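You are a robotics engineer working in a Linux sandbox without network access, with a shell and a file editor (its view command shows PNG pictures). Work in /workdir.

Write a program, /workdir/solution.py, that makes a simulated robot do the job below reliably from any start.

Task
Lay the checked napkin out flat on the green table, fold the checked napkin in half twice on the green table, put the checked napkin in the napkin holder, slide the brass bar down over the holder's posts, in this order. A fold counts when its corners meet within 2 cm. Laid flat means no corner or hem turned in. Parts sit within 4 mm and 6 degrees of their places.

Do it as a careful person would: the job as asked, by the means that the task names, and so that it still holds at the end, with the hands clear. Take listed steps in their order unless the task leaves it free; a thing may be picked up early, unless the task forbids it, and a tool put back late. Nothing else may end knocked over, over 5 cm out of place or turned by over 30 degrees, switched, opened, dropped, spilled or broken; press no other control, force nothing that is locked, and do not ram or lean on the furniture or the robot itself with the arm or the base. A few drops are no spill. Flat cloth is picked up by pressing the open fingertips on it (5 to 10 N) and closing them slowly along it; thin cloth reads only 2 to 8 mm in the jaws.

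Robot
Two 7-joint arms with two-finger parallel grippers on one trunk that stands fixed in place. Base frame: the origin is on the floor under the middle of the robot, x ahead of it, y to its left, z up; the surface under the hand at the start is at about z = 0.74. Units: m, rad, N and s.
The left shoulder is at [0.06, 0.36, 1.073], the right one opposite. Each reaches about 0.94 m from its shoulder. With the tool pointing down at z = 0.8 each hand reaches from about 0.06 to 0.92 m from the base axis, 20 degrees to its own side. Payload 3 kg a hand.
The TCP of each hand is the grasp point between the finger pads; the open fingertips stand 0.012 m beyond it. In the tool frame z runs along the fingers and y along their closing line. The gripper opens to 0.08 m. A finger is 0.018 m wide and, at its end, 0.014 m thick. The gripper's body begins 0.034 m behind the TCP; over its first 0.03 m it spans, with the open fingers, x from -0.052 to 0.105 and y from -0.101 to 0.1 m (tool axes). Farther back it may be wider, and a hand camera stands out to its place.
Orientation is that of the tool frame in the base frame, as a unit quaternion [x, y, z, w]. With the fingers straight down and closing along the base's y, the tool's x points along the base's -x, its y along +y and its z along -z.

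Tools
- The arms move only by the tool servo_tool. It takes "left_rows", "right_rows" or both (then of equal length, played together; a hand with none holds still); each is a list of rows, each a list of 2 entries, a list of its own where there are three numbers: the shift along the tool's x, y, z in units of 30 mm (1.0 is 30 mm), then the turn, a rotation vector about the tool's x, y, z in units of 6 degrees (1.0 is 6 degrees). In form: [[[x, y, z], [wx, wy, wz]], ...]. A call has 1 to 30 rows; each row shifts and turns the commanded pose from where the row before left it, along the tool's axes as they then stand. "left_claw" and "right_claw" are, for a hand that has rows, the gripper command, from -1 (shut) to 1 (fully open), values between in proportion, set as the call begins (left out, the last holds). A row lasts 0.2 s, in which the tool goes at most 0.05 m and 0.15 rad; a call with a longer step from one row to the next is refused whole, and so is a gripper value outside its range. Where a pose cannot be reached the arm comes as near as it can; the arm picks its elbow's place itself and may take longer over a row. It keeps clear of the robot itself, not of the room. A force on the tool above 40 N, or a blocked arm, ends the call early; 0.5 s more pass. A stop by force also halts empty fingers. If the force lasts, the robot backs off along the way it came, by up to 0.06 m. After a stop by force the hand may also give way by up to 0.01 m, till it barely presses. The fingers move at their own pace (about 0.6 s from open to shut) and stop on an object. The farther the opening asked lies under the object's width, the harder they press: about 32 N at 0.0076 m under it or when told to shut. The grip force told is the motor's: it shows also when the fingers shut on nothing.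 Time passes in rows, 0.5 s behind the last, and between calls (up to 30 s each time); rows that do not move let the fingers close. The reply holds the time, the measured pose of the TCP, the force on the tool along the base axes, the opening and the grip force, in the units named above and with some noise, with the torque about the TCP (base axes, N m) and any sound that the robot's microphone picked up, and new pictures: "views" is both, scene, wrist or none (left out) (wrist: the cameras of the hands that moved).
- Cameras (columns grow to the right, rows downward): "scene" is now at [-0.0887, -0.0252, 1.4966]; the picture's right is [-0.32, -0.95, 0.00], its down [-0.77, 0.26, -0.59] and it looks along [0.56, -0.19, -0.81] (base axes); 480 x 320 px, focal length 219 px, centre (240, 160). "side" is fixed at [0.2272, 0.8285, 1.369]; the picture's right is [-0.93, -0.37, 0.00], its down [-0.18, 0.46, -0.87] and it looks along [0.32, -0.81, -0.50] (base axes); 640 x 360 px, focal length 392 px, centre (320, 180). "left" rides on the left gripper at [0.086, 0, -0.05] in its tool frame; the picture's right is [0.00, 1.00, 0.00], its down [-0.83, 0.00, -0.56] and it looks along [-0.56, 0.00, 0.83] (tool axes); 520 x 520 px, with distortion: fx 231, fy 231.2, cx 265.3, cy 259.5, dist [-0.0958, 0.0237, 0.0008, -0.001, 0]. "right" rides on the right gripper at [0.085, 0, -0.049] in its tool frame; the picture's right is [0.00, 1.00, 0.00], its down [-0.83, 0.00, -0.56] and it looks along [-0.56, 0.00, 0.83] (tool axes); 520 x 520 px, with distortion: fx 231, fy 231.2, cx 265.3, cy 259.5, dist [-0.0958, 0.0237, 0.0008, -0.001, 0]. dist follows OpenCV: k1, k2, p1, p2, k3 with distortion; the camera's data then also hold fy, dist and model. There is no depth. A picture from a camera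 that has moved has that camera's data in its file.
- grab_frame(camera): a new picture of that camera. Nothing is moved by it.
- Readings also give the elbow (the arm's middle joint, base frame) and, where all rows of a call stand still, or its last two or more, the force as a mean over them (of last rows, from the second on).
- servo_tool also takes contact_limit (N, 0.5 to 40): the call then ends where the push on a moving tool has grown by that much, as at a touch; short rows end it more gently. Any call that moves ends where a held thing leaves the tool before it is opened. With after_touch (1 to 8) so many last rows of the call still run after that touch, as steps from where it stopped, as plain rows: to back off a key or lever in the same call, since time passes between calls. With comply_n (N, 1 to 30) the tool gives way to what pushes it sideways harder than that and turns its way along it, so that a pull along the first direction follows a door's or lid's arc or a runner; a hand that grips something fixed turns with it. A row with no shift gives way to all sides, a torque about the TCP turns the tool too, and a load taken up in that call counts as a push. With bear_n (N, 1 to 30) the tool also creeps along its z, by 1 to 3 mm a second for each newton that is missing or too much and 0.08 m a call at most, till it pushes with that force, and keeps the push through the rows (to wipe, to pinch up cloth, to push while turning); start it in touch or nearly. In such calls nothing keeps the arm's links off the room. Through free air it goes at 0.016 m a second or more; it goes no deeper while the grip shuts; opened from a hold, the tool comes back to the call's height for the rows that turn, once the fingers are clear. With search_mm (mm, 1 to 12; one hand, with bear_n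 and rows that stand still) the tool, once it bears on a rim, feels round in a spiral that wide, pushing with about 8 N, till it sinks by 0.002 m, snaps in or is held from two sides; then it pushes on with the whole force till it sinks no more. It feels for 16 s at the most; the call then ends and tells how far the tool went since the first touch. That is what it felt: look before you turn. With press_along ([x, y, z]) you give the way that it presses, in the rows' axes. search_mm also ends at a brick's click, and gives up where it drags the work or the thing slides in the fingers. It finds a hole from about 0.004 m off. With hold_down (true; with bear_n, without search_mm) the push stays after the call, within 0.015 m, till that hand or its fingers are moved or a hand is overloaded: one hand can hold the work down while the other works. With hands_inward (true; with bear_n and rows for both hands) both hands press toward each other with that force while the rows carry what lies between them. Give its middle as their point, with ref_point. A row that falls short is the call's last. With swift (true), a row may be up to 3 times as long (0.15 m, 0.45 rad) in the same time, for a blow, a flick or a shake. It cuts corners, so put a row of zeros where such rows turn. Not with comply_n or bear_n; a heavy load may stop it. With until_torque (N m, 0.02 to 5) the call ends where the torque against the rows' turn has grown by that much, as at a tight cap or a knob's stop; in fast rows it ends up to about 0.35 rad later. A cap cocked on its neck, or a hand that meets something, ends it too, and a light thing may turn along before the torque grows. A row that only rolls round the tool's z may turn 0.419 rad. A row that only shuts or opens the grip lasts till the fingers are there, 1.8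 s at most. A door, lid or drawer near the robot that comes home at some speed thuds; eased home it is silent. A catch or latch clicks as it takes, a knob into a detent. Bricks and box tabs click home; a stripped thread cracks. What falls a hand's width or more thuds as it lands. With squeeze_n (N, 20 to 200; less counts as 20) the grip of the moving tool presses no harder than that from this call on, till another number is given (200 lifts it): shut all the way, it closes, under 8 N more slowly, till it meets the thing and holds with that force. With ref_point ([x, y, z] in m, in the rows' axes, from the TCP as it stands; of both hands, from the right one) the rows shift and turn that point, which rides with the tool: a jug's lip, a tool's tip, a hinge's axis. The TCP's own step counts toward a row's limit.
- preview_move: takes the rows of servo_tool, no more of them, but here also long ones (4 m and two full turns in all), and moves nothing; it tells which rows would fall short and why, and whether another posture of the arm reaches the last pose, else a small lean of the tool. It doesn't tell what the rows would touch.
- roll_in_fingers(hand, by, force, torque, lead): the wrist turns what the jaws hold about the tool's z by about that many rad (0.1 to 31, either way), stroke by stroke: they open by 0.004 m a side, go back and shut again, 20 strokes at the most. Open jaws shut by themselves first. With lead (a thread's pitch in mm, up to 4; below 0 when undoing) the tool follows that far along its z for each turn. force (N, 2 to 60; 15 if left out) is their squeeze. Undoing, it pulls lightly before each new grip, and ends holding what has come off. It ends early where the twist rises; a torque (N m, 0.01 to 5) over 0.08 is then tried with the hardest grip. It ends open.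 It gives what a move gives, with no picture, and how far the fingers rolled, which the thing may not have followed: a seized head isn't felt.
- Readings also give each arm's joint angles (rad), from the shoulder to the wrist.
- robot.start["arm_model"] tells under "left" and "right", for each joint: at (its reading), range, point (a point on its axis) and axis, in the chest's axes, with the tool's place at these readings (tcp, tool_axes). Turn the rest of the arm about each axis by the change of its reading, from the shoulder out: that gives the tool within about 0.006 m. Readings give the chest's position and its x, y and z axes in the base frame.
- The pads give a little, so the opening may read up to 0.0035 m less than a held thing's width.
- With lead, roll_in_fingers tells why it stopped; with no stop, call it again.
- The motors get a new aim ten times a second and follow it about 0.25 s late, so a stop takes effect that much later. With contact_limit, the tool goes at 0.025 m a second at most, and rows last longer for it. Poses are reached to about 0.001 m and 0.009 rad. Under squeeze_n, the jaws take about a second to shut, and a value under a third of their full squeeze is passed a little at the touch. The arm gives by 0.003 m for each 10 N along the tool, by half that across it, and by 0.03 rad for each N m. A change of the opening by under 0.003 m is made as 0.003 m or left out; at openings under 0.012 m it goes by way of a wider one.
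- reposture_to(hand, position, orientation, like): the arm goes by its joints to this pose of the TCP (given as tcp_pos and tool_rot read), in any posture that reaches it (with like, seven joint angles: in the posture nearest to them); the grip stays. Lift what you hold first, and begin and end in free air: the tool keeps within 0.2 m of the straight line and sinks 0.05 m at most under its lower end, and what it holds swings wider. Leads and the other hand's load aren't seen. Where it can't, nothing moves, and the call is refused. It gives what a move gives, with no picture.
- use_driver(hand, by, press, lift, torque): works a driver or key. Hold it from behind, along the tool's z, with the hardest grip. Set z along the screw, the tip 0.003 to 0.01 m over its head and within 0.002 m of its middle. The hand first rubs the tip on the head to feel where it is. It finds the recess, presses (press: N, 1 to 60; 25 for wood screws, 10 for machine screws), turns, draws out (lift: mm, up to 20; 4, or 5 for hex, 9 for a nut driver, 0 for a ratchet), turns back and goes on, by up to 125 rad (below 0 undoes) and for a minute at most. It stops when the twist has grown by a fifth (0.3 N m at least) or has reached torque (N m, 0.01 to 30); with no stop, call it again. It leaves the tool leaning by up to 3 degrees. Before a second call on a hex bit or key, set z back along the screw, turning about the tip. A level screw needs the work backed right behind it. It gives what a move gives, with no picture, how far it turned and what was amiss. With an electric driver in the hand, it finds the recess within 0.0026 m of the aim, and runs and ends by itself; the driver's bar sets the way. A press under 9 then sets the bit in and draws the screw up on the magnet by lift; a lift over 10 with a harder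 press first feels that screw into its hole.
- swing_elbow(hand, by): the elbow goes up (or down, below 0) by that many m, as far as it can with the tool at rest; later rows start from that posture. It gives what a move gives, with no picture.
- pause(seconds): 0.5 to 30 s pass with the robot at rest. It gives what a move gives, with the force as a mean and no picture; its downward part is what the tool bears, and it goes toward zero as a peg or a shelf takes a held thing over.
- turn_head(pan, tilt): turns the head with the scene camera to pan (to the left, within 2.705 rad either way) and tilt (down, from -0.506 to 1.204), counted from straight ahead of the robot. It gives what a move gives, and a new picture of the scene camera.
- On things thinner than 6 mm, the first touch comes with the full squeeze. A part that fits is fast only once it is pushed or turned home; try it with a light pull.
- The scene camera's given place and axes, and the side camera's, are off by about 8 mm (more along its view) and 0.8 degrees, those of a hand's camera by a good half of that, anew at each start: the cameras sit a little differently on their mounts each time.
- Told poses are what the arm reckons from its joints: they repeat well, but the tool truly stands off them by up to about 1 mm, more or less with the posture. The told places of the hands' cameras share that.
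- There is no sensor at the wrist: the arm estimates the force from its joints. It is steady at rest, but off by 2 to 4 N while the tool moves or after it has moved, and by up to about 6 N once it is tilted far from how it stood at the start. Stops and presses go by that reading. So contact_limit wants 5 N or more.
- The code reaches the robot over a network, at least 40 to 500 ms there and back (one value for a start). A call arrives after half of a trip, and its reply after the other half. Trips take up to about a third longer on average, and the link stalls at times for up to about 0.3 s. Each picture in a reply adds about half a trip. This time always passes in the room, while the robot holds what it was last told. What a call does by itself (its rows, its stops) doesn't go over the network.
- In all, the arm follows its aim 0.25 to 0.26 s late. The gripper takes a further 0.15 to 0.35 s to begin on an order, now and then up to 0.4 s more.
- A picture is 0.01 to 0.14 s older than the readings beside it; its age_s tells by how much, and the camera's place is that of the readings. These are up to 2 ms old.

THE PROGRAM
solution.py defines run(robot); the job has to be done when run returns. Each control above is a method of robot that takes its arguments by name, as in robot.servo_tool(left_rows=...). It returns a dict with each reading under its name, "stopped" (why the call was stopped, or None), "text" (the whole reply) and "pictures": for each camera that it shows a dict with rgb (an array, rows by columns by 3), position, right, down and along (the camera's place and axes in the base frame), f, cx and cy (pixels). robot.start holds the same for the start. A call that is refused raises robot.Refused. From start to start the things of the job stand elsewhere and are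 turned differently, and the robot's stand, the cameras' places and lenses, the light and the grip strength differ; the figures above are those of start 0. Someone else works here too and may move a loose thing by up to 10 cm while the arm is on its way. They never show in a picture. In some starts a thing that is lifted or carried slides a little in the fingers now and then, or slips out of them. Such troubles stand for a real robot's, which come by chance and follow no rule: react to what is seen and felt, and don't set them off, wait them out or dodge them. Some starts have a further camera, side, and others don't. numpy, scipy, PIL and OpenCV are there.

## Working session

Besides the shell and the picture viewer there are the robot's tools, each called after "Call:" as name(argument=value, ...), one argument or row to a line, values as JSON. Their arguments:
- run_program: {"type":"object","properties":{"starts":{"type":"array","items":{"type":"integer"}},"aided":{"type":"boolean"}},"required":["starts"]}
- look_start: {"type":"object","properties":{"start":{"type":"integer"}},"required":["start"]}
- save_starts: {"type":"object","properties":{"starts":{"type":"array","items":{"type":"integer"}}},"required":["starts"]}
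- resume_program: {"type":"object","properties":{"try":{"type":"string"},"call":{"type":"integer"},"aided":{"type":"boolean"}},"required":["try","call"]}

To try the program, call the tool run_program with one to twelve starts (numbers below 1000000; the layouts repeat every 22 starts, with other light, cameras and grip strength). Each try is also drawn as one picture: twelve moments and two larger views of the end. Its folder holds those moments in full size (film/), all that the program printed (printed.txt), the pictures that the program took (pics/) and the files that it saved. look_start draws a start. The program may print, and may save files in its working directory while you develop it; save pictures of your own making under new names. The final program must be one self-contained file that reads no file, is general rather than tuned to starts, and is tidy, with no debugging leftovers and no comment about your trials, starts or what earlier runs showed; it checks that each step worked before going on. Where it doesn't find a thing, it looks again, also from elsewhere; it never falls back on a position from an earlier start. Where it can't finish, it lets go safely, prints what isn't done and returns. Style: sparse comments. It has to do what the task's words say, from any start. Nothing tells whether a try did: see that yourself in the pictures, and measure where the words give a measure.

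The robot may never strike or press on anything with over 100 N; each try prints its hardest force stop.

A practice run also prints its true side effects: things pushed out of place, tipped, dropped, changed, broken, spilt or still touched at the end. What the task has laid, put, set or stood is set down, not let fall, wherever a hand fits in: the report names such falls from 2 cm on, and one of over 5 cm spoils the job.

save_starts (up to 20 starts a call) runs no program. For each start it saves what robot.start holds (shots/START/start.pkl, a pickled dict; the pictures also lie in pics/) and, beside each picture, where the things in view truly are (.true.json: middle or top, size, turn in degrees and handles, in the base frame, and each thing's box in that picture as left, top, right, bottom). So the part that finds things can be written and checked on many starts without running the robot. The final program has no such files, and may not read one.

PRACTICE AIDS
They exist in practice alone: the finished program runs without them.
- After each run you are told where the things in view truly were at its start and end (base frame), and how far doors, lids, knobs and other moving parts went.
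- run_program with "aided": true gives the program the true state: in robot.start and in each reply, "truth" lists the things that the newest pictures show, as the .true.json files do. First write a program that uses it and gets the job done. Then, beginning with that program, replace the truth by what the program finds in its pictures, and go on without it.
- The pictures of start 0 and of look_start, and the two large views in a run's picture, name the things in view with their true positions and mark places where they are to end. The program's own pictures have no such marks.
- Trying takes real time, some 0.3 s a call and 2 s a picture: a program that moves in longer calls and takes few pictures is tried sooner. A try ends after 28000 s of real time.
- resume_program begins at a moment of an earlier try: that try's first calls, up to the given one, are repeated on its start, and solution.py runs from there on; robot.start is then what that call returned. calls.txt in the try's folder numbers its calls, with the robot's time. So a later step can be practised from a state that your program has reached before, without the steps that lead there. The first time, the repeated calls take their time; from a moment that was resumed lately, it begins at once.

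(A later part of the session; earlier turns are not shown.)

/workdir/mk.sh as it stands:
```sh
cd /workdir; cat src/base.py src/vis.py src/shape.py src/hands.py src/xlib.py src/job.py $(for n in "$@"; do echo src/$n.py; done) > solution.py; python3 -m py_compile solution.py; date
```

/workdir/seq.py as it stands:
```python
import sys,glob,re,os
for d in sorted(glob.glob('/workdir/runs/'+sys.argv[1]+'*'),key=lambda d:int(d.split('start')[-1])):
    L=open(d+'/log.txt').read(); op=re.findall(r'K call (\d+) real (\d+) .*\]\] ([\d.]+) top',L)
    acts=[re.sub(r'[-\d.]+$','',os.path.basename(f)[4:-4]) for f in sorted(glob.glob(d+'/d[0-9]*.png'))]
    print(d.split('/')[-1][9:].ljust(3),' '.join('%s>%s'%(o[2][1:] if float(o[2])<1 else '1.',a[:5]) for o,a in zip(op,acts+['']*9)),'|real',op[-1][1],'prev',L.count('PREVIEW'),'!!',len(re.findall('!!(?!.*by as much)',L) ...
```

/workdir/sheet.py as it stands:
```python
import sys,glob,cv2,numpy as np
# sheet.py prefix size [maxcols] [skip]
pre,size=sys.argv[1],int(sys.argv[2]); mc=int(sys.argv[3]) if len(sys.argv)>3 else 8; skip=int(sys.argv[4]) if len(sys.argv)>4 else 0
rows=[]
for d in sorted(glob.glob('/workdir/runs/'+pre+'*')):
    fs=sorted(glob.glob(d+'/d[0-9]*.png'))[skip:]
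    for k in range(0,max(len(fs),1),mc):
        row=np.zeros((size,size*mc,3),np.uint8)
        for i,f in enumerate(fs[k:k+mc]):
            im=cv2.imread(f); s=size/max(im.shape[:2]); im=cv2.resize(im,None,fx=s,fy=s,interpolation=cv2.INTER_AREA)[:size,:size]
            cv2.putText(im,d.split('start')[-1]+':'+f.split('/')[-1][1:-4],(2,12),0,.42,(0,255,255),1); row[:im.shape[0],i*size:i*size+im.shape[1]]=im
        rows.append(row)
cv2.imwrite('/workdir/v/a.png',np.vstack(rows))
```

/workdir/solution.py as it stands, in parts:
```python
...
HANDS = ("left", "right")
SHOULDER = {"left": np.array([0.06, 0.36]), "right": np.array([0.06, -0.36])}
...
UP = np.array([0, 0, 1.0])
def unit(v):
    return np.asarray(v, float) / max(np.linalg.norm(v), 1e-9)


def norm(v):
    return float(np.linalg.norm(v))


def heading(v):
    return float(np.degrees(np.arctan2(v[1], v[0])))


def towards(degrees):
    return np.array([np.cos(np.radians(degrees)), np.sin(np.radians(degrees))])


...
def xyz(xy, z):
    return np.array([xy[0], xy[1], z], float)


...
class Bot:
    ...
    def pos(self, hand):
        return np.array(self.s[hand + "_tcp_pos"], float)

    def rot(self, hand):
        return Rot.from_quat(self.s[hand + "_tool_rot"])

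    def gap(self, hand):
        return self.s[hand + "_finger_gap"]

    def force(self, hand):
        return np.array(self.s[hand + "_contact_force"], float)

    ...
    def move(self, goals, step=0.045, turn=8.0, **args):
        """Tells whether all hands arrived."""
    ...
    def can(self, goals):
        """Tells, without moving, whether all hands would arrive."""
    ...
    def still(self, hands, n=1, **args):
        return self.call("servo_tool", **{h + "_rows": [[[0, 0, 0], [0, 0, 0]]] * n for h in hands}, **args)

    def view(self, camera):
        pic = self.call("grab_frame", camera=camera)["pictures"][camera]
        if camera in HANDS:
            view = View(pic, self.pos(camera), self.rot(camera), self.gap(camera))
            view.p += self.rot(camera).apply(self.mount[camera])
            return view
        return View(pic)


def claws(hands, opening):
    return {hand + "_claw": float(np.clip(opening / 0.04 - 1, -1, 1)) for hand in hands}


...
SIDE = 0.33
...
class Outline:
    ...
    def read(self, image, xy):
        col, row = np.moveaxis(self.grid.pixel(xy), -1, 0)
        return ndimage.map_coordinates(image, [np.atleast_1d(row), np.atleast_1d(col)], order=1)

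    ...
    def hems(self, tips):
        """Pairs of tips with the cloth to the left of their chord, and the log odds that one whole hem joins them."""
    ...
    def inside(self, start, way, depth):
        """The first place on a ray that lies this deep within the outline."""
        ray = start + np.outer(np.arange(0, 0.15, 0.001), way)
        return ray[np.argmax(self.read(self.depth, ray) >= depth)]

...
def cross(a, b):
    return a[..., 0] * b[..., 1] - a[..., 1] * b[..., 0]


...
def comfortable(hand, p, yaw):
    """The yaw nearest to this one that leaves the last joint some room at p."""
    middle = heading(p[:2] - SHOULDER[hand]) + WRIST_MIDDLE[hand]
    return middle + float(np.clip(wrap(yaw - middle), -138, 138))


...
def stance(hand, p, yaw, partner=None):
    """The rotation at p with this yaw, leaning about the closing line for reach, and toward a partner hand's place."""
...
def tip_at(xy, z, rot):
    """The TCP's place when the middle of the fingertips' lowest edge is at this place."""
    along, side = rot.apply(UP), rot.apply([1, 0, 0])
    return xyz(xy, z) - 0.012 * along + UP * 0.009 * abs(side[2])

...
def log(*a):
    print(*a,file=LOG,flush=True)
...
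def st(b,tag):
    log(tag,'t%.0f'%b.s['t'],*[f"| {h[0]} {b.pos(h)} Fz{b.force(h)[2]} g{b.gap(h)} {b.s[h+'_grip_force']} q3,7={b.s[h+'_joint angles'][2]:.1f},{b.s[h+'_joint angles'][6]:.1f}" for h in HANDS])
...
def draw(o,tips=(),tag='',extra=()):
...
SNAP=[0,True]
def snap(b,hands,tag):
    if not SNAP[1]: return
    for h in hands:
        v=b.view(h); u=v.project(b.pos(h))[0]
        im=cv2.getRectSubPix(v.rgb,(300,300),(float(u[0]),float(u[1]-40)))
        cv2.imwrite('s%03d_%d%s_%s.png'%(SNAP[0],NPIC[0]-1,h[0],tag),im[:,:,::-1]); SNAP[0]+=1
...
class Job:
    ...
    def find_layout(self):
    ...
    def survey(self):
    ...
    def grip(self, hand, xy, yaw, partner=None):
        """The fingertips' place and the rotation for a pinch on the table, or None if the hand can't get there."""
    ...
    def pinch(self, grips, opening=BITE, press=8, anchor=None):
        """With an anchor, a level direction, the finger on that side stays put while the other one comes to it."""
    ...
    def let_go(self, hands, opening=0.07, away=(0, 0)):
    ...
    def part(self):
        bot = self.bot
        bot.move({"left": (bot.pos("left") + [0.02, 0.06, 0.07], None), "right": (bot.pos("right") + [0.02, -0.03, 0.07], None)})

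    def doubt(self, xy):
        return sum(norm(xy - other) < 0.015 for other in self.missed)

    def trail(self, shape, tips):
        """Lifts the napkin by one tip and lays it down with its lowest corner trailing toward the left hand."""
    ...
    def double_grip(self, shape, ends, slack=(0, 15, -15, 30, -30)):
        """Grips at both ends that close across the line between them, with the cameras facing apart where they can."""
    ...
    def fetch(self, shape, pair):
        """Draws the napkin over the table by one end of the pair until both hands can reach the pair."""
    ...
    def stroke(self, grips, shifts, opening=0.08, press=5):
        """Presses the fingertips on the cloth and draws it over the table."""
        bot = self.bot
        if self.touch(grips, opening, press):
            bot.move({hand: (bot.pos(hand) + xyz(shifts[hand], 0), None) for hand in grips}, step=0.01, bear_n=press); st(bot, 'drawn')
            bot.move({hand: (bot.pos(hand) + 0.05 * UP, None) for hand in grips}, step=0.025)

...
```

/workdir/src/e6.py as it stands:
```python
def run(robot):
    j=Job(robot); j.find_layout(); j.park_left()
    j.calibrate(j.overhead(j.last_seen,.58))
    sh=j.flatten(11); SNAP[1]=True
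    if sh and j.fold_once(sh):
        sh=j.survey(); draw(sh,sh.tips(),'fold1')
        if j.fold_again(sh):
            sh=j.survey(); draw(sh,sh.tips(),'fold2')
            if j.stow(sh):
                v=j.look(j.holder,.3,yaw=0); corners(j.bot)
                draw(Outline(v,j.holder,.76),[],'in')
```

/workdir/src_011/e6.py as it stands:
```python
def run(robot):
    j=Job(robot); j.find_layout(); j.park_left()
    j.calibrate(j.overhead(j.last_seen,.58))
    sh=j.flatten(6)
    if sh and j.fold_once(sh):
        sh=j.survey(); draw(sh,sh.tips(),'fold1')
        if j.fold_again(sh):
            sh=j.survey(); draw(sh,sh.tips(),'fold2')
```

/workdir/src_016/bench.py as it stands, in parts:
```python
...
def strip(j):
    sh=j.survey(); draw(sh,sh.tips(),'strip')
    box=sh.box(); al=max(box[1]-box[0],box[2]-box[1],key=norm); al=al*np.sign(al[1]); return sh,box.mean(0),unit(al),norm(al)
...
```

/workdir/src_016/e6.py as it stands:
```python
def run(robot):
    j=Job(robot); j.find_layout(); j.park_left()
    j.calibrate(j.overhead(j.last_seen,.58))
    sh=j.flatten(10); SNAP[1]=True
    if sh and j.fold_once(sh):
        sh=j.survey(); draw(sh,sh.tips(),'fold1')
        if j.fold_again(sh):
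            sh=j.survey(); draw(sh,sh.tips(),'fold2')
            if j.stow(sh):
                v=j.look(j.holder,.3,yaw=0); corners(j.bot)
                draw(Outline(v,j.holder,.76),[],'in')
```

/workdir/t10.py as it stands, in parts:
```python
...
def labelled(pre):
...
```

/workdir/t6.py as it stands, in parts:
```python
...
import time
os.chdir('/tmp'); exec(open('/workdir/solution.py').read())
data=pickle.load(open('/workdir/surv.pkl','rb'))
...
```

```bash
cd /workdir; cat > ed.py <<'EOF'
import re
class F:
    def __init__(s,n): s.n='/workdir/src/%s.py'%n; s.s=open(s.n).read()
    def sub(s,name,new,ind='    '):
        a=s.s.index('\n'+ind+'def %s('%name)+1; m=re.search(r'\n(%sdef |def |class )'%ind,s.s[a+5:]); b=a+5+m.start()+1 if m else len(s.s)
        top=m and not s.s[b:].startswith(' ')
        s.s=s.s[:a]+new.strip('\n')+(('\n\n\n' if top else '\n\n') if new.strip() else '\n' if top and ind else '')+s.s[b:]
    def rep(s,a,b):
        assert s.s.count(a)==1,(s.s.count(a),a); s.s=s.s.replace(a,b)
    def add(s,new): s.s=s.s.rstrip('\n')+'\n\n'+new.strip('\n')+'\n'
    def save(s): open(s.n,'w').write(s.s.rstrip('\n')+'\n')
EOF
python3 - <<'EOF'
from ed import F
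f=F('job')
f.sub('arcs','''
    def arcs(self, goals, height=0.13):
        """Up, across and down to the goals."""
        ways = {}
        for hand, (p, rot) in goals.items():
            here = self.bot.pos(hand)
            top = self.table_z + height
            out = here[:2] - SHOULDER[hand]
            ways[hand] = [(xyz(SHOULDER[hand] + unit(out) * max(norm(out), 0.34), max(here[2], top)), None),
                          (xyz(p, max(p[2], top)), rot), (p, rot)]
        return ways
''')
f.sub('touch','''
    def over(self, grips, height):
        return {hand: (tip_at(xy, self.table_z + height, rot), rot) for hand, (xy, rot) in grips.items()}

    def reachable(self, grips):
        """Tells whether the arms can take these grips without meeting each other."""
        if not all(grips.values()):
            return False
        arcs = self.arcs(self.over(grips, 0.06))
        return self.bot.can({hand: arcs[hand] + [pose] for hand, pose in self.over(grips, 0.006).items()})

    def touch(self, grips, opening, press):
        """Sets the fingertips on the cloth with this force."""
        bot = self.bot
        if not self.travel(self.over(grips, 0.06), **claws(grips, opening)):
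            return False
        bot.move(self.over(grips, 0.006), step=0.015)
        bot.move(self.over(grips, 0.001), step=0.002)
        for _ in range(8):
            lack = {hand: press - bot.force(hand)[2] for hand in grips}
            if all(abs(f) < 1 + 0.15 * press for f in lack.values()):
                break
            bot.move({hand: (bot.pos(hand) - np.clip(0.00022 * f, -0.003, 0.003) * UP, None) for hand, f in lack.items()}, step=0.001)
        return True
''')
f.sub('travel','''
    def travel(self, goals, **args):
        return self.bot.move(self.arcs(goals), **args)
''')
a=f.s.index('        way = towards(-65)\n'); b=f.s.index('    def pairs(')
f.s=f.s[:a]+'''        if not self.pinch({"right": grip}):
            return
        way, end = towards(-65), self.holder + [-0.01, -0.225]
        stations = [xyz(end + s * way, self.table_z + z) for s, z in ((0.46, 0.46), (0.38, 0.37), (0.13, 0.09), (0.04, 0.03), (0, 0.017))]
        poses = [(p, stance("right", p, 115)) for p in stations]
        bot.move({"right": [(bot.pos("right") + 0.2 * UP, None), poses[0]]})
        bot.move({"right": poses[1:]}, step=0.035); st(bot, 'trail')
        self.released, self.trailing = [(bot.pos("right")[:2], tip["score"])], None
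        self.let_go(["right"])
        self.last_seen = end + 0.17 * way

'''+f.s[b:]
f.rep('lays it down with its lowest corner trailing toward the left hand','lays it down trailing, with that tip where the left hand reaches it')
f.sub('pairs','''
    def pairs(self, shape, tips):
        """Ways to hold the napkin in two hands, the most promising first."""
        found = []
        for a, b, odds in shape.hems(tips):
            along = unit(b["at"] - a["at"])
            inward = towards(heading(along) + 90)
            if self.trailing is not None:
                odds -= (1.5 if shape.area > 0.6 * SIDE ** 2 else 0.5) * (inward @ self.trailing)
            neat = (shape.area > 0.55 * SIDE ** 2 and abs(norm(b["at"] - a["at"]) - SIDE) < 0.03 and odds > 0.5
                    and inward @ towards(self.angle) > 0.5)
            for inset in (0.07,) if neat else (0.04, 0.055, 0.07):
                ends = [(tip["at"] + 0.024 * sense * along + inset * inward, tip["score"]) for tip, sense in ((a, 1), (b, -1))]
                ends, scores = zip(*sorted(ends, key=lambda end: -end[0] @ towards(self.angle + 80)))
                grips = self.double_grip(shape, ends)
                if all(grips.values()) or shape.area < 0.55 * SIDE ** 2:
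                    break
            odds -= 1.5 * sum(self.doubt(grip[0]) for grip in grips.values() if grip)
            found.append(dict(odds=odds, neat=neat, ends=ends, scores=scores, grips=grips, body=np.sign(cross(ends[1] - ends[0], inward))))
        return sorted(found, key=lambda pair: -pair["odds"] - 1.2 * all(pair["grips"].values()))
''')
f.rep('''        if not -135 < chord < -20 or (all(grips.values()) and norm(grips["left"][0] - grips["right"][0]) < 0.17):''',
'''        if (not -135 < chord < -20 or norm(ends[1] - SHOULDER["right"]) < 0.38
                or (all(grips.values()) and norm(grips["left"][0] - grips["right"][0]) < 0.17)):''')
f.rep('''    def carry(self, stations, **args):
        """Moves what both hands hold through stations: the left fingertips' place and height, and the heading to the right ones."""''',
'''    def abreast(self, stations):
        """Ways for both hands through stations: the left fingertips' place and height, and the heading to the right ones."""''')
f.rep('''        return bot.move(ways, **args)

    def raise_taut''','''        return ways

    def carry(self, stations, **args):
        return self.bot.move(self.abreast(stations), **args)

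    def raise_taut''')
f.sub('spread','''
    def spread(self, pair):
        """Hangs the napkin between both hands and lays it down again, with the hem that they hold leading."""
        bot = self.bot
        if not self.pinch(pair["grips"]):
            return
        u, w, across = towards(self.angle), towards(self.angle - 90), self.angle - 90
        self.raise_taut(0.3 if pair["neat"] else 0.35, 0.32 if pair["neat"] else 0.41)
        if pair["neat"]:
            way = ((0.41, 0.29), (0.36, 0.235), (0.29, 0.195), (0.18, 0.08), (0.13, 0.06), (0.14, 0.03), (0.175, 0.002))
        elif pair["body"] > 0:
            way = ((0.39, 0.34), (0.32, 0.27), (0.25, 0.225), (0.11, 0.07), (0.07, 0.025), (0.04, 0.005))
        else:
            way = ((-0.02, 0.35), (0.06, 0.28), (0.15, 0.23), (0.26, 0.07), (0.285, 0.025), (0.3, 0.005))
        stations = [(self.near + 0.024 * w + s * u, z, across) for s, z in way]
        while not bot.can(self.abreast(stations[:1])) and norm(stations[0][0] - stations[1][0]) > 0.025:
            stations[0] = (stations[0][0] + 0.02 * unit(stations[1][0] - stations[0][0]),) + stations[0][1:]
        self.carry(stations[:1], step=0.035); st(bot, 'hang')
        self.carry(stations[1:], step=0.025); st(bot, 'laid')
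        if pair["neat"]:
            self.smooth_out(-u)
            self.released = []
        else:
            self.released = [(bot.pos(hand)[:2], score) for hand, score in zip(HANDS, pair["scores"])]
            self.let_go(HANDS, away=-pair["body"] * u)
        self.trailing = pair["body"] * u
        self.last_seen = self.near + SIDE / 2 * (u + w)
''')
f.sub('smooth_out','''
    def smooth_out(self, way):
        """Presses the held hem on the table, draws the slack out behind it and opens the pleats."""
        bot = self.bot
        way = xyz(way, 0)
        bot.still(HANDS, 3, bear_n=7); snap(bot, HANDS, 't2')
        bot.move({hand: (bot.pos(hand) + 0.06 * way, None) for hand in HANDS}, step=0.0125, bear_n=7)
        bot.move({hand: (bot.pos(hand) + 0.025 * way, None) for hand in HANDS}, step=0.007, bear_n=7, **claws(HANDS, 0.05)); st(bot, 'smooth')
        self.let_go(HANDS, 0.05)
''')
f.sub('stretch','''
    def press_grips(self, places):
        """Poses in which both hands can press on these places at once."""
        options = {}
        for hand, other in (HANDS, HANDS[::-1]):
            xy = places[hand]
            toward = heading(xy - SHOULDER[hand]) if hand == "left" else heading(places[other] - xy)
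            grips = (self.grip(hand, xy, comfortable(hand, xy, toward + turn), places[other]) for turn in (0, 180, 30, -30, 210, 150))
            options[hand] = [grip for grip in grips if grip][:2]
        for left in options["left"]:
            for right in options["right"]:
                if self.reachable({"left": left, "right": right}):
                    return {"left": left, "right": right}
        return None

    def corners(self, shape):
        """The outline's near left, near right, far right and far left corner."""
        box = shape.box()
        first = np.argmin(box @ towards(self.angle - 45))
        return np.array([shape.line[np.argmax(shape.line @ (box[i] - box[i - 2]))] for i in np.arange(first, first + 4) % 4])

    def tug(self, shape, tried):
        """Holds the napkin down and draws the near corner that falls short most to where the far hem says it belongs."""
        corners = self.corners(shape)
        along = unit(corners[2] - corners[3])
        down = towards(heading(along) - 90)
        middle = (corners[2] + corners[3]) / 2
        shifts = [middle + SIDE * (down + side * along / 2) - corner for side, corner in zip((-1, 1), corners)]
        outs = [unit(down + side * along) for side in (-1, 1)]
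        for i in sorted((0, 1), key=lambda i: -(shifts[i] @ outs[i]) / (1 + 2 * tried.count(i))):
            hand, other = HANDS[i], HANDS[1 - i]
            if shifts[i] @ outs[i] < 0.006 or tried.count(i) > 1:
                continue
            tried.append(i)
            at = shape.inside(corners[i], -outs[i], 0.011)
            for reach, turn in ((0.36, 15), (0.36, 0), (0.3, 15), (0.3, 0), (0.3, -15), (0.24, 0), (0.24, -20)):
                anchor = at + reach * towards(heading(-outs[i]) + turn * (1 - 2 * i))
                grips = shape.read(shape.depth, anchor)[0] > 0.015 and self.press_grips({hand: at, other: anchor})
                if grips:
                    log('   tug', hand, at, anchor, shifts[i]); draw(shape, [], 'tug' + hand[0], [at, anchor, at + shifts[i]])
                    self.stroke(grips, {hand: shifts[i] + 0.005 * outs[i], other: (0, 0)}, opening=0.004, press=7)
                    self.part()
                    return True
        return False
''')
f.rep('''                    if not (goal[1] < self.holder[1] - 0.23 and goal[0] > self.front + 0.08 and''','''                    if not (goal[1] < self.holder[1] - 0.22 and norm(goal - SHOULDER["right"]) > 0.33 and''')
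f.sub('is_flat','''
    def is_flat(self, shape):
        corners = self.corners(shape)
        sides = np.linalg.norm(corners - np.roll(corners, 1, 0), axis=1)
        diagonals = np.linalg.norm(corners[:2] - corners[2:], axis=1)
        log('flat?', sides, diagonals, shape.area / SIDE ** 2)
        return sides.min() > SIDE - 0.014 and diagonals.min() > 1.414 * SIDE - 0.022 and shape.area > 0.96 * SIDE ** 2
''')
f.sub('flatten','''
    def flatten(self, tries=14):
        stale, tugged = 0, None
        for attempt in range(tries + 1):
            shape = self.survey()
            tips = shape.tips()
            for xy, score in self.released:
                tip = min(tips, key=lambda tip: norm(tip["at"] - xy) - 0.3 * norm(tip["at"] - shape.centre))
                tip["score"] = max(tip["score"], 0.8 * score)
            share = shape.area / SIDE ** 2
            log('SURVEY', attempt, 'area %.3f' % share)
            if self.is_flat(shape) or attempt == tries:
                draw(shape, tips, 'end')
                return shape if share > 0.9 else None
            if tugged is not None and share > 0.6 and self.tug(shape, tugged):
                continue
            tugged = None
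            least = (-3.5, -2.5, -1.5, 0, 0.5)[min(stale, 4)] if share < 0.55 else -3 if stale < 8 else 1
            for pair in self.pairs(shape, tips)[:5]:
                log('pair', {k: v for k, v in pair.items() if k not in ('grips', 'scores')}, [bool(g) for g in pair['grips'].values()])
                if pair["odds"] < least:
                    continue
                SNAP[1] = pair['neat']
                if self.reachable(pair["grips"]):
                    draw(shape, tips, ('neat' if pair['neat'] else 'near' if pair['body'] > 0 else 'far') + '%.1f' % pair['odds'], [g[0] for g in pair['grips'].values()])
                    self.spread(pair)
                    tugged = [] if pair["neat"] else None
                elif pair["odds"] < -1 or not self.fetch(shape, pair):
                    continue
                else:
                    draw(shape, tips, 'fetch%.1f' % pair['odds'], pair['ends'])
                stale += 1
                break
            else:
                SNAP[1] = False
                self.trail(shape, tips)
                stale = 0
''')
f.save()
EOF
sed -i 's/flatten(11)/flatten(15)/' src/e6.py; sh mk.sh e6
cat > fake.py <<'EOF'
# smoke test: kinematic stand-in that replays saved survey pictures
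from dev import *
import t10,traceback
os.chdir('/tmp'); G={}; exec(open('/workdir/solution.py').read(),G)
class Robot:
    class Refused(Exception): pass
    def __init__(s,start,pics):
        s.start=pickle.load(open(f'/workdir/shots/{start}/start.pkl','rb')); s.start['truth']=json.load(open(f'/workdir/shots/{start}/pics/000_scene.true.json'))['things']
        s.s={k:v for k,v in s.start.items() if k!='pictures'}; s.s.update(stopped=None,text=''); s.pics=pics; s.n=0
    def servo_tool(s,**a):
        for h in ('left','right'):
            if h+'_rows' in a:
                assert 1<=len(a[h+'_rows'])<=30
                p=np.array(s.s[h+'_tcp_pos']); r=Rot.from_quat(s.s[h+'_tool_rot'])
                for d,w in a[h+'_rows']: p=p+r.apply(np.array(d)*.03); r=r*Rot.from_rotvec(np.radians(6*np.array(w)))
                s.s[h+'_tcp_pos']=p; s.s[h+'_tool_rot']=r.as_quat(); s.s[h+'_contact_force']=[0,0,8 if p[2]<.756 else 0]
                if h+'_claw' in a: s.s[h+'_finger_gap']=max(.002,.04*(a[h+'_claw']+1))
        return dict(s.s)
    def preview_move(s,**a): return dict(text='ok')
    def reposture_to(s,**a): return dict(s.s)
    def grab_frame(s,camera): return dict(s.s,pictures={camera:s.start['pictures'][camera]})
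for run in sys.argv[1:]:
    views=[x[2] for x in t10.labelled(run)]; st=int(run.split('start')[-1].rstrip('*'))
    r=Robot(st,views); j=G['Job'](r); j.find_layout(); it=iter(views)
    def look(*a,**k):
        return next(it)
    j.look=look
    try: j.flatten(len(views)-1)
    except StopIteration: pass
    except Exception: traceback.print_exc()
os.system("grep -E 'tug|SURVEY' /tmp/log.txt | cut -c1-120 | head -50")
EOF
python3 fake.py 020_start0 020_start16 020_start9
```

```text
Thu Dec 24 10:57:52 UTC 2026
SURVEY 0 area 0.224
SURVEY 1 area 0.326
SURVEY 2 area 0.413
SURVEY 3 area 0.595
SURVEY 4 area 0.751
SURVEY 5 area 0.818
SURVEY 6 area 0.882
   tug right [ 0.408 -0.595] [ 0.533 -0.257] [ 0.008 -0.037]
SURVEY 7 area 0.892
   tug right [ 0.416 -0.599] [ 0.545 -0.263] [ 0.005 -0.035]
SURVEY 8 area 0.845
   tug left [ 0.325 -0.336] [ 0.652 -0.487] [-0.041 -0.021]
SURVEY 9 area 0.909
SURVEY 10 area 0.798
SURVEY 11 area 0.796
SURVEY 0 area 0.237
SURVEY 1 area 0.357
SURVEY 2 area 0.536
SURVEY 3 area 0.597
SURVEY 4 area 0.684
SURVEY 5 area 0.909
   tug right [ 0.398 -0.662] [ 0.44  -0.365] [ 0.004 -0.024]
SURVEY 6 area 0.911
   tug right [ 0.399 -0.662] [ 0.439 -0.365] [ 0.005 -0.022]
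SURVEY 7 area 0.786
   tug left [ 0.357 -0.369] [ 0.631 -0.491] [-0.09  -0.033]
SURVEY 8 area 0.727
   tug left [ 0.362 -0.31 ] [ 0.603 -0.487] [-0.091 -0.094]
SURVEY 9 area 0.785
SURVEY 10 area 0.793
SURVEY 11 area 0.769
SURVEY 0 area 0.223
SURVEY 1 area 0.293
SURVEY 2 area 0.244
SURVEY 3 area 0.385
SURVEY 4 area 0.339
SURVEY 5 area 0.359
SURVEY 6 area 0.560
SURVEY 7 area 0.539
SURVEY 8 area 0.530
SURVEY 9 area 0.417
SURVEY 10 area 0.468
SURVEY 11 area 0.464
```

Call:
run_program(
  starts=[0,1,2,3,5,7,9,11,14,16,18,20],
  aided=true,
)

```text
start 0: the program ran to its end; ended at 554 s after 236 calls; force stops 2, the hardest at 40 N; side effects: none; picture: runs/021_start0/film.png
truly, at the start (base frame, m): checked napkin middle [0.598, -0.769, 0.763], its own corners [[0.69, -0.733, 0.741], [0.639, -0.831, 0.746], [0.643, -0.822, 0.763], [0.462, -0.673, 0.743]], 22% lying open; green table top [0.646, -0.3, 0.74], turned -90.0 degrees; napkin holder top [0.492, -0.02, 0.756], turned -90.0 degrees; brass bar middle [0.327, -0.02, 0.757], turned -90.0 degrees; napkin holder middle [0.492, -0.02, 0.784], turned -90.0 degrees; slim maple board middle [0.455, -0.02, 0.745], turned -90.0 degrees
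truly, at the end (base frame, m): checked napkin middle [0.51, -0.333, 0.754], its own corners [[0.545, -0.406, 0.753], [0.463, -0.237, 0.742], [0.538, -0.372, 0.74], [0.613, -0.394, 0.741]], 23% lying open; green table top [0.646, -0.3, 0.74], turned -90.0 degrees; napkin holder top [0.492, -0.02, 0.756], turned -90.0 degrees; brass bar middle [0.327, -0.02, 0.757], turned -90.0 degrees; napkin holder middle [0.492, -0.02, 0.784], turned -90.0 degrees; slim maple board middle [0.455, -0.02, 0.745], turned -90.0 degrees

start 1: the program ran to its end; ended at 580 s after 260 calls; force stops 0; side effects: none; picture: runs/021_start1/film.png
truly, at the start (base frame, m): checked napkin middle [0.519, -0.756, 0.76], its own corners [[0.61, -0.705, 0.741], [0.564, -0.824, 0.752], [0.56, -0.811, 0.757], [0.453, -0.69, 0.741]], 25% lying open; green table top [0.596, -0.35, 0.74], turned -90.0 degrees; napkin holder top [0.442, -0.07, 0.756], turned -90.0 degrees; brass bar middle [0.277, -0.07, 0.757], turned -90.0 degrees; napkin holder middle [0.442, -0.07, 0.784], turned -90.0 degrees; slim maple board middle [0.405, -0.07, 0.745], turned -90.0 degrees
truly, at the end (base frame, m): checked napkin middle [0.598, -0.39, 0.753], its own corners [[0.691, -0.598, 0.741], [0.548, -0.367, 0.741], [0.575, -0.253, 0.741], [0.544, -0.421, 0.741]], 22% lying open; green table top [0.596, -0.35, 0.74], turned -90.0 degrees; napkin holder top [0.445, -0.072, 0.756], turned -89.0 degrees; brass bar middle [0.277, -0.07, 0.757], turned -90.0 degrees; napkin holder middle [0.445, -0.072, 0.784], turned -89.0 degrees; slim maple board middle [0.405, -0.07, 0.745], turned -90.0 degrees

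start 2: the program ran to its end; ended at 734 s after 331 calls; force stops 0; side effects: none; picture: runs/021_start2/film.png
truly, at the start (base frame, m): checked napkin middle [0.547, -0.731, 0.76], its own corners [[0.65, -0.701, 0.741], [0.567, -0.777, 0.741], [0.573, -0.781, 0.778], [0.492, -0.62, 0.741]], 26% lying open; green table top [0.596, -0.3, 0.74], turned -90.0 degrees; napkin holder top [0.442, -0.02, 0.756], turned -90.0 degrees; brass bar middle [0.277, -0.02, 0.757], turned -90.0 degrees; napkin holder middle [0.442, -0.02, 0.784], turned -90.0 degrees; slim maple board middle [0.405, -0.02, 0.745], turned -90.0 degrees
truly, at the end (base frame, m): checked napkin middle [0.461, -0.033, 0.774], its own corners [[0.525, -0.045, 0.759], [0.487, 0.011, 0.757], [0.503, 0.062, 0.767], [0.578, -0.014, 0.763]], 25% lying open; green table top [0.596, -0.3, 0.74], turned -90.0 degrees; napkin holder top [0.442, -0.02, 0.756], turned -90.0 degrees; brass bar middle [0.277, -0.02, 0.757], turned -90.0 degrees; napkin holder middle [0.442, -0.02, 0.784], turned -90.0 degrees; slim maple board middle [0.405, -0.02, 0.745], turned -90.0 degrees

start 3: the program ran to its end; ended at 578 s after 263 calls; force stops 2, the hardest at 40 N; side effects: none; picture: runs/021_start3/film.png
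truly, at the start (base frame, m): checked napkin middle [0.598, -0.76, 0.76], its own corners [[0.698, -0.708, 0.741], [0.639, -0.82, 0.741], [0.624, -0.823, 0.756], [0.471, -0.656, 0.741]], 29% lying open; green table top [0.596, -0.3, 0.74], turned -90.0 degrees; napkin holder top [0.442, -0.02, 0.756], turned -90.0 degrees; brass bar middle [0.277, -0.02, 0.757], turned -90.0 degrees; napkin holder middle [0.442, -0.02, 0.784], turned -90.0 degrees; slim maple board middle [0.405, -0.02, 0.745], turned -90.0 degrees
truly, at the end (base frame, m): checked napkin middle [0.608, -0.353, 0.749], its own corners [[0.66, -0.56, 0.741], [0.525, -0.361, 0.769], [0.622, -0.202, 0.753], [0.519, -0.386, 0.746]], 27% lying open; green table top [0.596, -0.3, 0.74], turned -90.0 degrees; napkin holder top [0.442, -0.02, 0.756], turned -90.0 degrees; brass bar middle [0.277, -0.02, 0.757], turned -90.0 degrees; napkin holder middle [0.442, -0.02, 0.784], turned -90.0 degrees; slim maple board middle [0.405, -0.02, 0.745], turned -90.0 degrees

start 5: the program ran to its end; ended at 594 s after 314 calls; force stops 3, the hardest at 46 N; side effects: none; picture: runs/021_start5/film.png
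truly, at the start (base frame, m): checked napkin middle [0.522, -0.798, 0.762], its own corners [[0.618, -0.765, 0.741], [0.561, -0.866, 0.741], [0.542, -0.876, 0.783], [0.425, -0.684, 0.741]], 27% lying open; green table top [0.596, -0.35, 0.74], turned -90.0 degrees; napkin holder top [0.442, -0.07, 0.756], turned -90.0 degrees; brass bar middle [0.277, -0.07, 0.757], turned -90.0 degrees; napkin holder middle [0.442, -0.07, 0.784], turned -90.0 degrees; slim maple board middle [0.405, -0.07, 0.745], turned -90.0 degrees
truly, at the end (base frame, m): checked napkin middle [0.443, -0.463, 0.743], its own corners [[0.418, -0.665, 0.741], [0.271, -0.395, 0.741], [0.484, -0.243, 0.741], [0.661, -0.527, 0.743]], 83% lying open; green table top [0.596, -0.35, 0.74], turned -90.0 degrees; napkin holder top [0.442, -0.07, 0.756], turned -90.0 degrees; brass bar middle [0.277, -0.07, 0.757], turned -90.0 degrees; napkin holder middle [0.442, -0.07, 0.784], turned -90.0 degrees; slim maple board middle [0.405, -0.07, 0.745], turned -90.0 degrees

start 7: the program ran to its end; ended at 588 s after 267 calls; force stops 0; side effects: none; picture: runs/021_start7/film.png
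truly, at the start (base frame, m): checked napkin middle [0.591, -0.734, 0.761], its own corners [[0.691, -0.693, 0.741], [0.62, -0.771, 0.74], [0.615, -0.762, 0.786], [0.457, -0.628, 0.741]], 29% lying open; green table top [0.596, -0.3, 0.74], turned -90.0 degrees; napkin holder top [0.442, -0.02, 0.756], turned -90.0 degrees; brass bar middle [0.267, 0.074, 0.757], turned -103.0 degrees; napkin holder middle [0.442, -0.02, 0.784], turned -90.0 degrees; slim maple board middle [0.405, -0.02, 0.745], turned -90.0 degrees
truly, at the end (base frame, m): checked napkin middle [0.51, -0.41, 0.749], its own corners [[0.449, -0.235, 0.742], [0.524, -0.428, 0.741], [0.547, -0.563, 0.741], [0.593, -0.443, 0.764]], 34% lying open; green table top [0.596, -0.3, 0.74], turned -90.0 degrees; napkin holder top [0.442, -0.02, 0.756], turned -90.0 degrees; brass bar middle [0.267, 0.074, 0.757], turned -103.0 degrees; napkin holder middle [0.442, -0.02, 0.784], turned -90.0 degrees; slim maple board middle [0.405, -0.02, 0.745], turned -90.0 degrees

start 9: the program ran to its end; ended at 602 s after 268 calls; force stops 1, the hardest at 40 N; side effects: none; picture: runs/021_start9/film.png
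truly, at the start (base frame, m): checked napkin middle [0.631, -0.789, 0.763], its own corners [[0.723, -0.776, 0.747], [0.648, -0.866, 0.741], [0.667, -0.858, 0.761], [0.587, -0.676, 0.741]], 21% lying open; green table top [0.596, -0.35, 0.74], turned -90.0 degrees; napkin holder top [0.442, -0.07, 0.756], turned -90.0 degrees; brass bar middle [0.277, -0.07, 0.757], turned -90.0 degrees; napkin holder middle [0.442, -0.07, 0.784], turned -90.0 degrees; slim maple board middle [0.405, -0.07, 0.745], turned -90.0 degrees
truly, at the end (base frame, m): checked napkin middle [0.5, -0.441, 0.752], its own corners [[0.567, -0.536, 0.755], [0.607, -0.602, 0.741], [0.495, -0.483, 0.751], [0.424, -0.273, 0.743]], 35% lying open; green table top [0.596, -0.35, 0.74], turned -90.0 degrees; napkin holder top [0.442, -0.07, 0.756], turned -90.0 degrees; brass bar middle [0.277, -0.07, 0.757], turned -90.0 degrees; napkin holder middle [0.442, -0.07, 0.784], turned -90.0 degrees; slim maple board middle [0.405, -0.07, 0.745], turned -90.0 degrees

start 11: the program ran to its end; ended at 613 s after 268 calls; force stops 1, the hardest at 40 N; side effects: none; picture: runs/021_start11/film.png
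truly, at the start (base frame, m): checked napkin middle [0.56, -0.775, 0.759], its own corners [[0.645, -0.724, 0.741], [0.623, -0.835, 0.761], [0.604, -0.877, 0.741], [0.488, -0.697, 0.741]], 27% lying open; green table top [0.596, -0.35, 0.74], turned -90.0 degrees; napkin holder top [0.442, -0.07, 0.756], turned -90.0 degrees; brass bar middle [0.277, -0.07, 0.757], turned -90.0 degrees; napkin holder middle [0.442, -0.07, 0.784], turned -90.0 degrees; slim maple board middle [0.405, -0.07, 0.745], turned -90.0 degrees
truly, at the end (base frame, m): checked napkin middle [0.392, -0.444, 0.749], its own corners [[0.309, -0.371, 0.741], [0.538, -0.477, 0.744], [0.45, -0.578, 0.753], [0.302, -0.36, 0.747]], 35% lying open; green table top [0.596, -0.35, 0.74], turned -90.0 degrees; napkin holder top [0.442, -0.07, 0.756], turned -90.0 degrees; brass bar middle [0.277, -0.07, 0.757], turned -90.0 degrees; napkin holder middle [0.442, -0.07, 0.784], turned -90.0 degrees; slim maple board middle [0.405, -0.07, 0.745], turned -90.0 degrees

start 14: the program ran to its end; ended at 638 s after 263 calls; force stops 0; side effects: none; picture: runs/021_start14/film.png
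truly, at the start (base frame, m): checked napkin middle [0.552, -0.694, 0.764], its own corners [[0.648, -0.698, 0.741], [0.555, -0.765, 0.742], [0.533, -0.778, 0.76], [0.522, -0.577, 0.741]], 29% lying open; green table top [0.646, -0.3, 0.74], turned -90.0 degrees; napkin holder top [0.492, -0.02, 0.756], turned -90.0 degrees; brass bar middle [0.322, 0.056, 0.757], turned -104.0 degrees; napkin holder middle [0.492, -0.02, 0.784], turned -90.0 degrees; slim maple board middle [0.455, -0.02, 0.745], turned -90.0 degrees
truly, at the end (base frame, m): checked napkin middle [0.56, -0.354, 0.748], its own corners [[0.68, -0.491, 0.741], [0.587, -0.199, 0.741], [0.42, -0.278, 0.768], [0.476, -0.527, 0.749]], 58% lying open; green table top [0.646, -0.3, 0.74], turned -90.0 degrees; napkin holder top [0.492, -0.02, 0.756], turned -90.0 degrees; brass bar middle [0.322, 0.056, 0.757], turned -104.0 degrees; napkin holder middle [0.492, -0.02, 0.784], turned -90.0 degrees; slim maple board middle [0.455, -0.02, 0.745], turned -90.0 degrees

start 16: the program ran to its end; ended at 593 s after 279 calls; force stops 1, the hardest at 40 N; side effects: none; picture: runs/021_start16/film.png
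truly, at the start (base frame, m): checked napkin middle [0.564, -0.756, 0.763], its own corners [[0.65, -0.679, 0.748], [0.62, -0.808, 0.742], [0.639, -0.786, 0.76], [0.477, -0.66, 0.741]], 22% lying open; green table top [0.596, -0.35, 0.74], turned -90.0 degrees; napkin holder top [0.442, -0.07, 0.756], turned -90.0 degrees; brass bar middle [0.276, 0.016, 0.757], turned -98.0 degrees; napkin holder middle [0.442, -0.07, 0.784], turned -90.0 degrees; slim maple board middle [0.405, -0.07, 0.745], turned -90.0 degrees
truly, at the end (base frame, m): checked napkin middle [0.473, -0.468, 0.743], its own corners [[0.439, -0.653, 0.741], [0.67, -0.553, 0.743], [0.537, -0.271, 0.741], [0.335, -0.367, 0.74]], 83% lying open; green table top [0.596, -0.35, 0.74], turned -90.0 degrees; napkin holder top [0.442, -0.07, 0.756], turned -90.0 degrees; brass bar middle [0.276, 0.016, 0.757], turned -98.0 degrees; napkin holder middle [0.442, -0.07, 0.784], turned -90.0 degrees; slim maple board middle [0.405, -0.07, 0.745], turned -90.0 degrees

start 18: the program ran to its end; ended at 604 s after 311 calls; force stops 3, the hardest at 40 N; side effects: none; picture: runs/021_start18/film.png
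truly, at the start (base frame, m): checked napkin middle [0.545, -0.715, 0.764], its own corners [[0.604, -0.633, 0.741], [0.605, -0.749, 0.742], [0.565, -0.757, 0.748], [0.413, -0.642, 0.741]], 27% lying open; green table top [0.596, -0.3, 0.74], turned -90.0 degrees; napkin holder top [0.442, -0.02, 0.756], turned -90.0 degrees; brass bar middle [0.277, -0.02, 0.757], turned -90.0 degrees; napkin holder middle [0.442, -0.02, 0.784], turned -90.0 degrees; slim maple board middle [0.405, -0.02, 0.745], turned -90.0 degrees
truly, at the end (base frame, m): checked napkin middle [0.44, -0.415, 0.745], its own corners [[0.465, -0.228, 0.741], [0.614, -0.512, 0.741], [0.432, -0.601, 0.741], [0.313, -0.315, 0.741]], 69% lying open; green table top [0.596, -0.3, 0.74], turned -90.0 degrees; napkin holder top [0.442, -0.02, 0.756], turned -90.0 degrees; brass bar middle [0.277, -0.02, 0.757], turned -90.0 degrees; napkin holder middle [0.442, -0.02, 0.784], turned -90.0 degrees; slim maple board middle [0.405, -0.02, 0.745], turned -90.0 degrees

start 20: the program ran to its end; ended at 628 s after 285 calls; force stops 1, the hardest at 43 N; side effects: none; picture: runs/021_start20/film.png
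truly, at the start (base frame, m): checked napkin middle [0.613, -0.717, 0.764], its own corners [[0.687, -0.67, 0.741], [0.647, -0.777, 0.741], [0.598, -0.821, 0.782], [0.528, -0.636, 0.741]], 23% lying open; green table top [0.646, -0.3, 0.74], turned -90.0 degrees; napkin holder top [0.492, -0.02, 0.756], turned -90.0 degrees; brass bar middle [0.327, -0.02, 0.757], turned -90.0 degrees; napkin holder middle [0.492, -0.02, 0.784], turned -90.0 degrees; slim maple board middle [0.455, -0.02, 0.745], turned -90.0 degrees
truly, at the end (base frame, m): checked napkin middle [0.515, -0.027, 0.772], its own corners [[0.556, -0.082, 0.756], [0.547, 0.04, 0.764], [0.559, 0.02, 0.772], [0.541, -0.04, 0.759]], 22% lying open; green table top [0.646, -0.3, 0.74], turned -90.0 degrees; napkin holder top [0.492, -0.02, 0.756], turned -90.0 degrees; brass bar middle [0.327, -0.02, 0.757], turned -90.0 degrees; napkin holder middle [0.492, -0.02, 0.784], turned -90.0 degrees; slim maple board middle [0.455, -0.02, 0.745], turned -90.0 degrees
```

```bash
cd /workdir; python3 seq.py 021; python3 sheet.py 021 120 17;  grep -h -E "!!" runs/021*/log.txt | grep -v "by as much" | cut -c1-150
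```

```text
0   .22>trail .22>trail .23>trail .28>trail .42>near .39>trail .35>far .3>trail .28>far .28>near .46>fetch .45>trail .35>trail .39>far .46>trail .23>end |real 1484 prev 0 !! 2 
1   .25>trail .38>near .45>far .3>trail .32>near .31>far .44>fetch .58>near .38>trail .32>far .34>trail .34>far .27>trail .29>trail .28>far .22>end |real 1415 prev 0 !! 3 
2   .26>trail .29>trail .41>far .39>fetch .41>far .42>trail .32>far .33>near .55>far .67>fetch .67>near .67>far .62>neat .67>tugr .84>tugl .9>end .46>fold .23>fold .25>in |real 1609 prev 0 !! 0 
3   .29>trail .34>near .39>trail .22>trail .27>trail .31>far .45>fetch .44>near .36>trail .34>fetch .34>far .28>near .42>far .42>trail .33>far .27>end |real 1456 prev 0 !! 2 
5   .27>trail .34>trail .41>far .33>trail .28>far .35>near .51>far .59>near .84>far .67>neat .55>far .78>neat .74>tugl .8>tugr .83>tugl .83>end |real 1355 prev 11 !! 4 
7   .29>trail .33>near .53>fetch .53>far .49>far .51>trail .37>far .39>fetch .52>near .72>near .62>near .53>far .73>near .81>far .56>trail .34>end |real 1190 prev 0 !! 0 
9   .21>trail .32>trail .29>near .38>far .24>trail .24>trail .31>near .41>far .5>near .68>far .57>far .51>trail .26>far .28>trail .34>fetch .35>end |real 1376 prev 0 !! 1 
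11  .27>trail .29>trail .32>trail .34>near .34>trail .37>trail .32>far .46>trail .32>trail .46>far .47>far .42>trail .47>near .53>trail .33>near .35>end |real 1400 prev 2 !! 1 
14  .29>trail .3>trail .29>far .37>near .59>far .28>trail .25>trail .36>trail .33>far .27>far .28>far .26>trail .32>near .46>fetch .44>far .58>end |real 1519 prev 0 !! 1 
16  .22>trail .29>far .29>trail .33>trail .34>near .37>fetch .42>near .34>fetch .36>trail .28>far .35>trail .47>near .55>far .56>far .49>near .83>end |real 1477 prev 0 !! 1 
18  .27>trail .29>near .51>far .64>near .74>far .6>neat .6>tugr .72>tugl .72>tugl .78>tugr .79>neat .72>tugl .85>tugr .91>near .89>near .69>end |real 1120 prev 24 !! 3 
20  .23>trail .39>far .38>fetch .48>near .73>fetch .67>far .58>neat .53>far .78>neat .69>tugl .86>tugr .96>end .5>fold .23>fold .22>in |real 1295 prev 0 !! 1 
   !! 160 servo_tool 397.7 stopped in row 1 (right hand): the force on the tool passed its limit at 40 N (the readings are from after the stop); the c
   !! 172 servo_tool 418.2 stopped in row 2 (right hand): the force on the tool passed its limit at 40 N (the readings are from after the stop); the c
   !! 46 servo_tool 110.3 stopped in row 7 (left hand): the held thing left the tool; the commanded pose is now the measured one
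   !! 121 servo_tool 294.4 stopped in row 5 (right hand): the held thing left the tool; the commanded pose is now the measured one
   !! 190 servo_tool 447.6 stopped in row 8 (right hand): the held thing left the tool; the commanded pose is now the measured one
   !! 106 servo_tool 246.8 stopped in row 1 (left hand): the force on the tool passed its limit at 40 N (the readings are from after the stop); the co
   !! 84 servo_tool 212.0 stopped in row 12 (left hand): the held thing left the tool; the commanded pose is now the measured one
   !! 126 servo_tool 281.7 stopped in row 1 (right hand): the force on the tool passed its limit at 40 N (the readings are from after the stop); the c
   !! 140 servo_tool 325.5 stopped in row 11 (left hand): the force on the tool passed its limit at 40 N (the readings are from after the stop); the c
   !! 154 servo_tool 356.6 stopped in row 10 (left hand): the force on the tool passed its limit at 40 N (the readings are from after the stop); the c
   !! 206 servo_tool 459.8 stopped in row 10 (left hand): the force on the tool passed its limit at 40 N (the readings are from after the stop) (hand 
   !! 188 servo_tool 447.7 stopped in row 12 (left hand): the force on the tool passed its limit at 43 N (the readings are from after the stop) (hand 
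   !! 47 servo_tool 101.1 stopped in row 2 (right hand): the force on the tool passed its limit at 40 N (the readings are from after the stop); the co
   !! 136 servo_tool 312.0 stopped in row 1 (right hand): the force on the tool passed its limit at 40 N (the readings are from after the stop); the c
   !! 122 servo_tool 278.3 stopped in row 22 (left hand): the force on the tool passed its limit at 40 N (the readings are from after the stop); the c
   !! 257 servo_tool 536.7 stopped in row 11 (left hand): the force on the tool passed its limit at 46 N (the readings are from after the stop) (hand 
   !! 271 servo_tool 563.5 stopped in row 4 (right hand): the force on the tool passed its limit at 40 N (the readings are from after the stop); the c
   !! 277 servo_tool 581.6 left hand out of reach, approached as far as the arm can: row 21 (row 21: the arm would meet the other arm; short by 0.012 
   !! 235 servo_tool 562.2 stopped in row 1 (right hand): the force on the tool passed its limit at 40 N (the readings are from after the stop); the c
```

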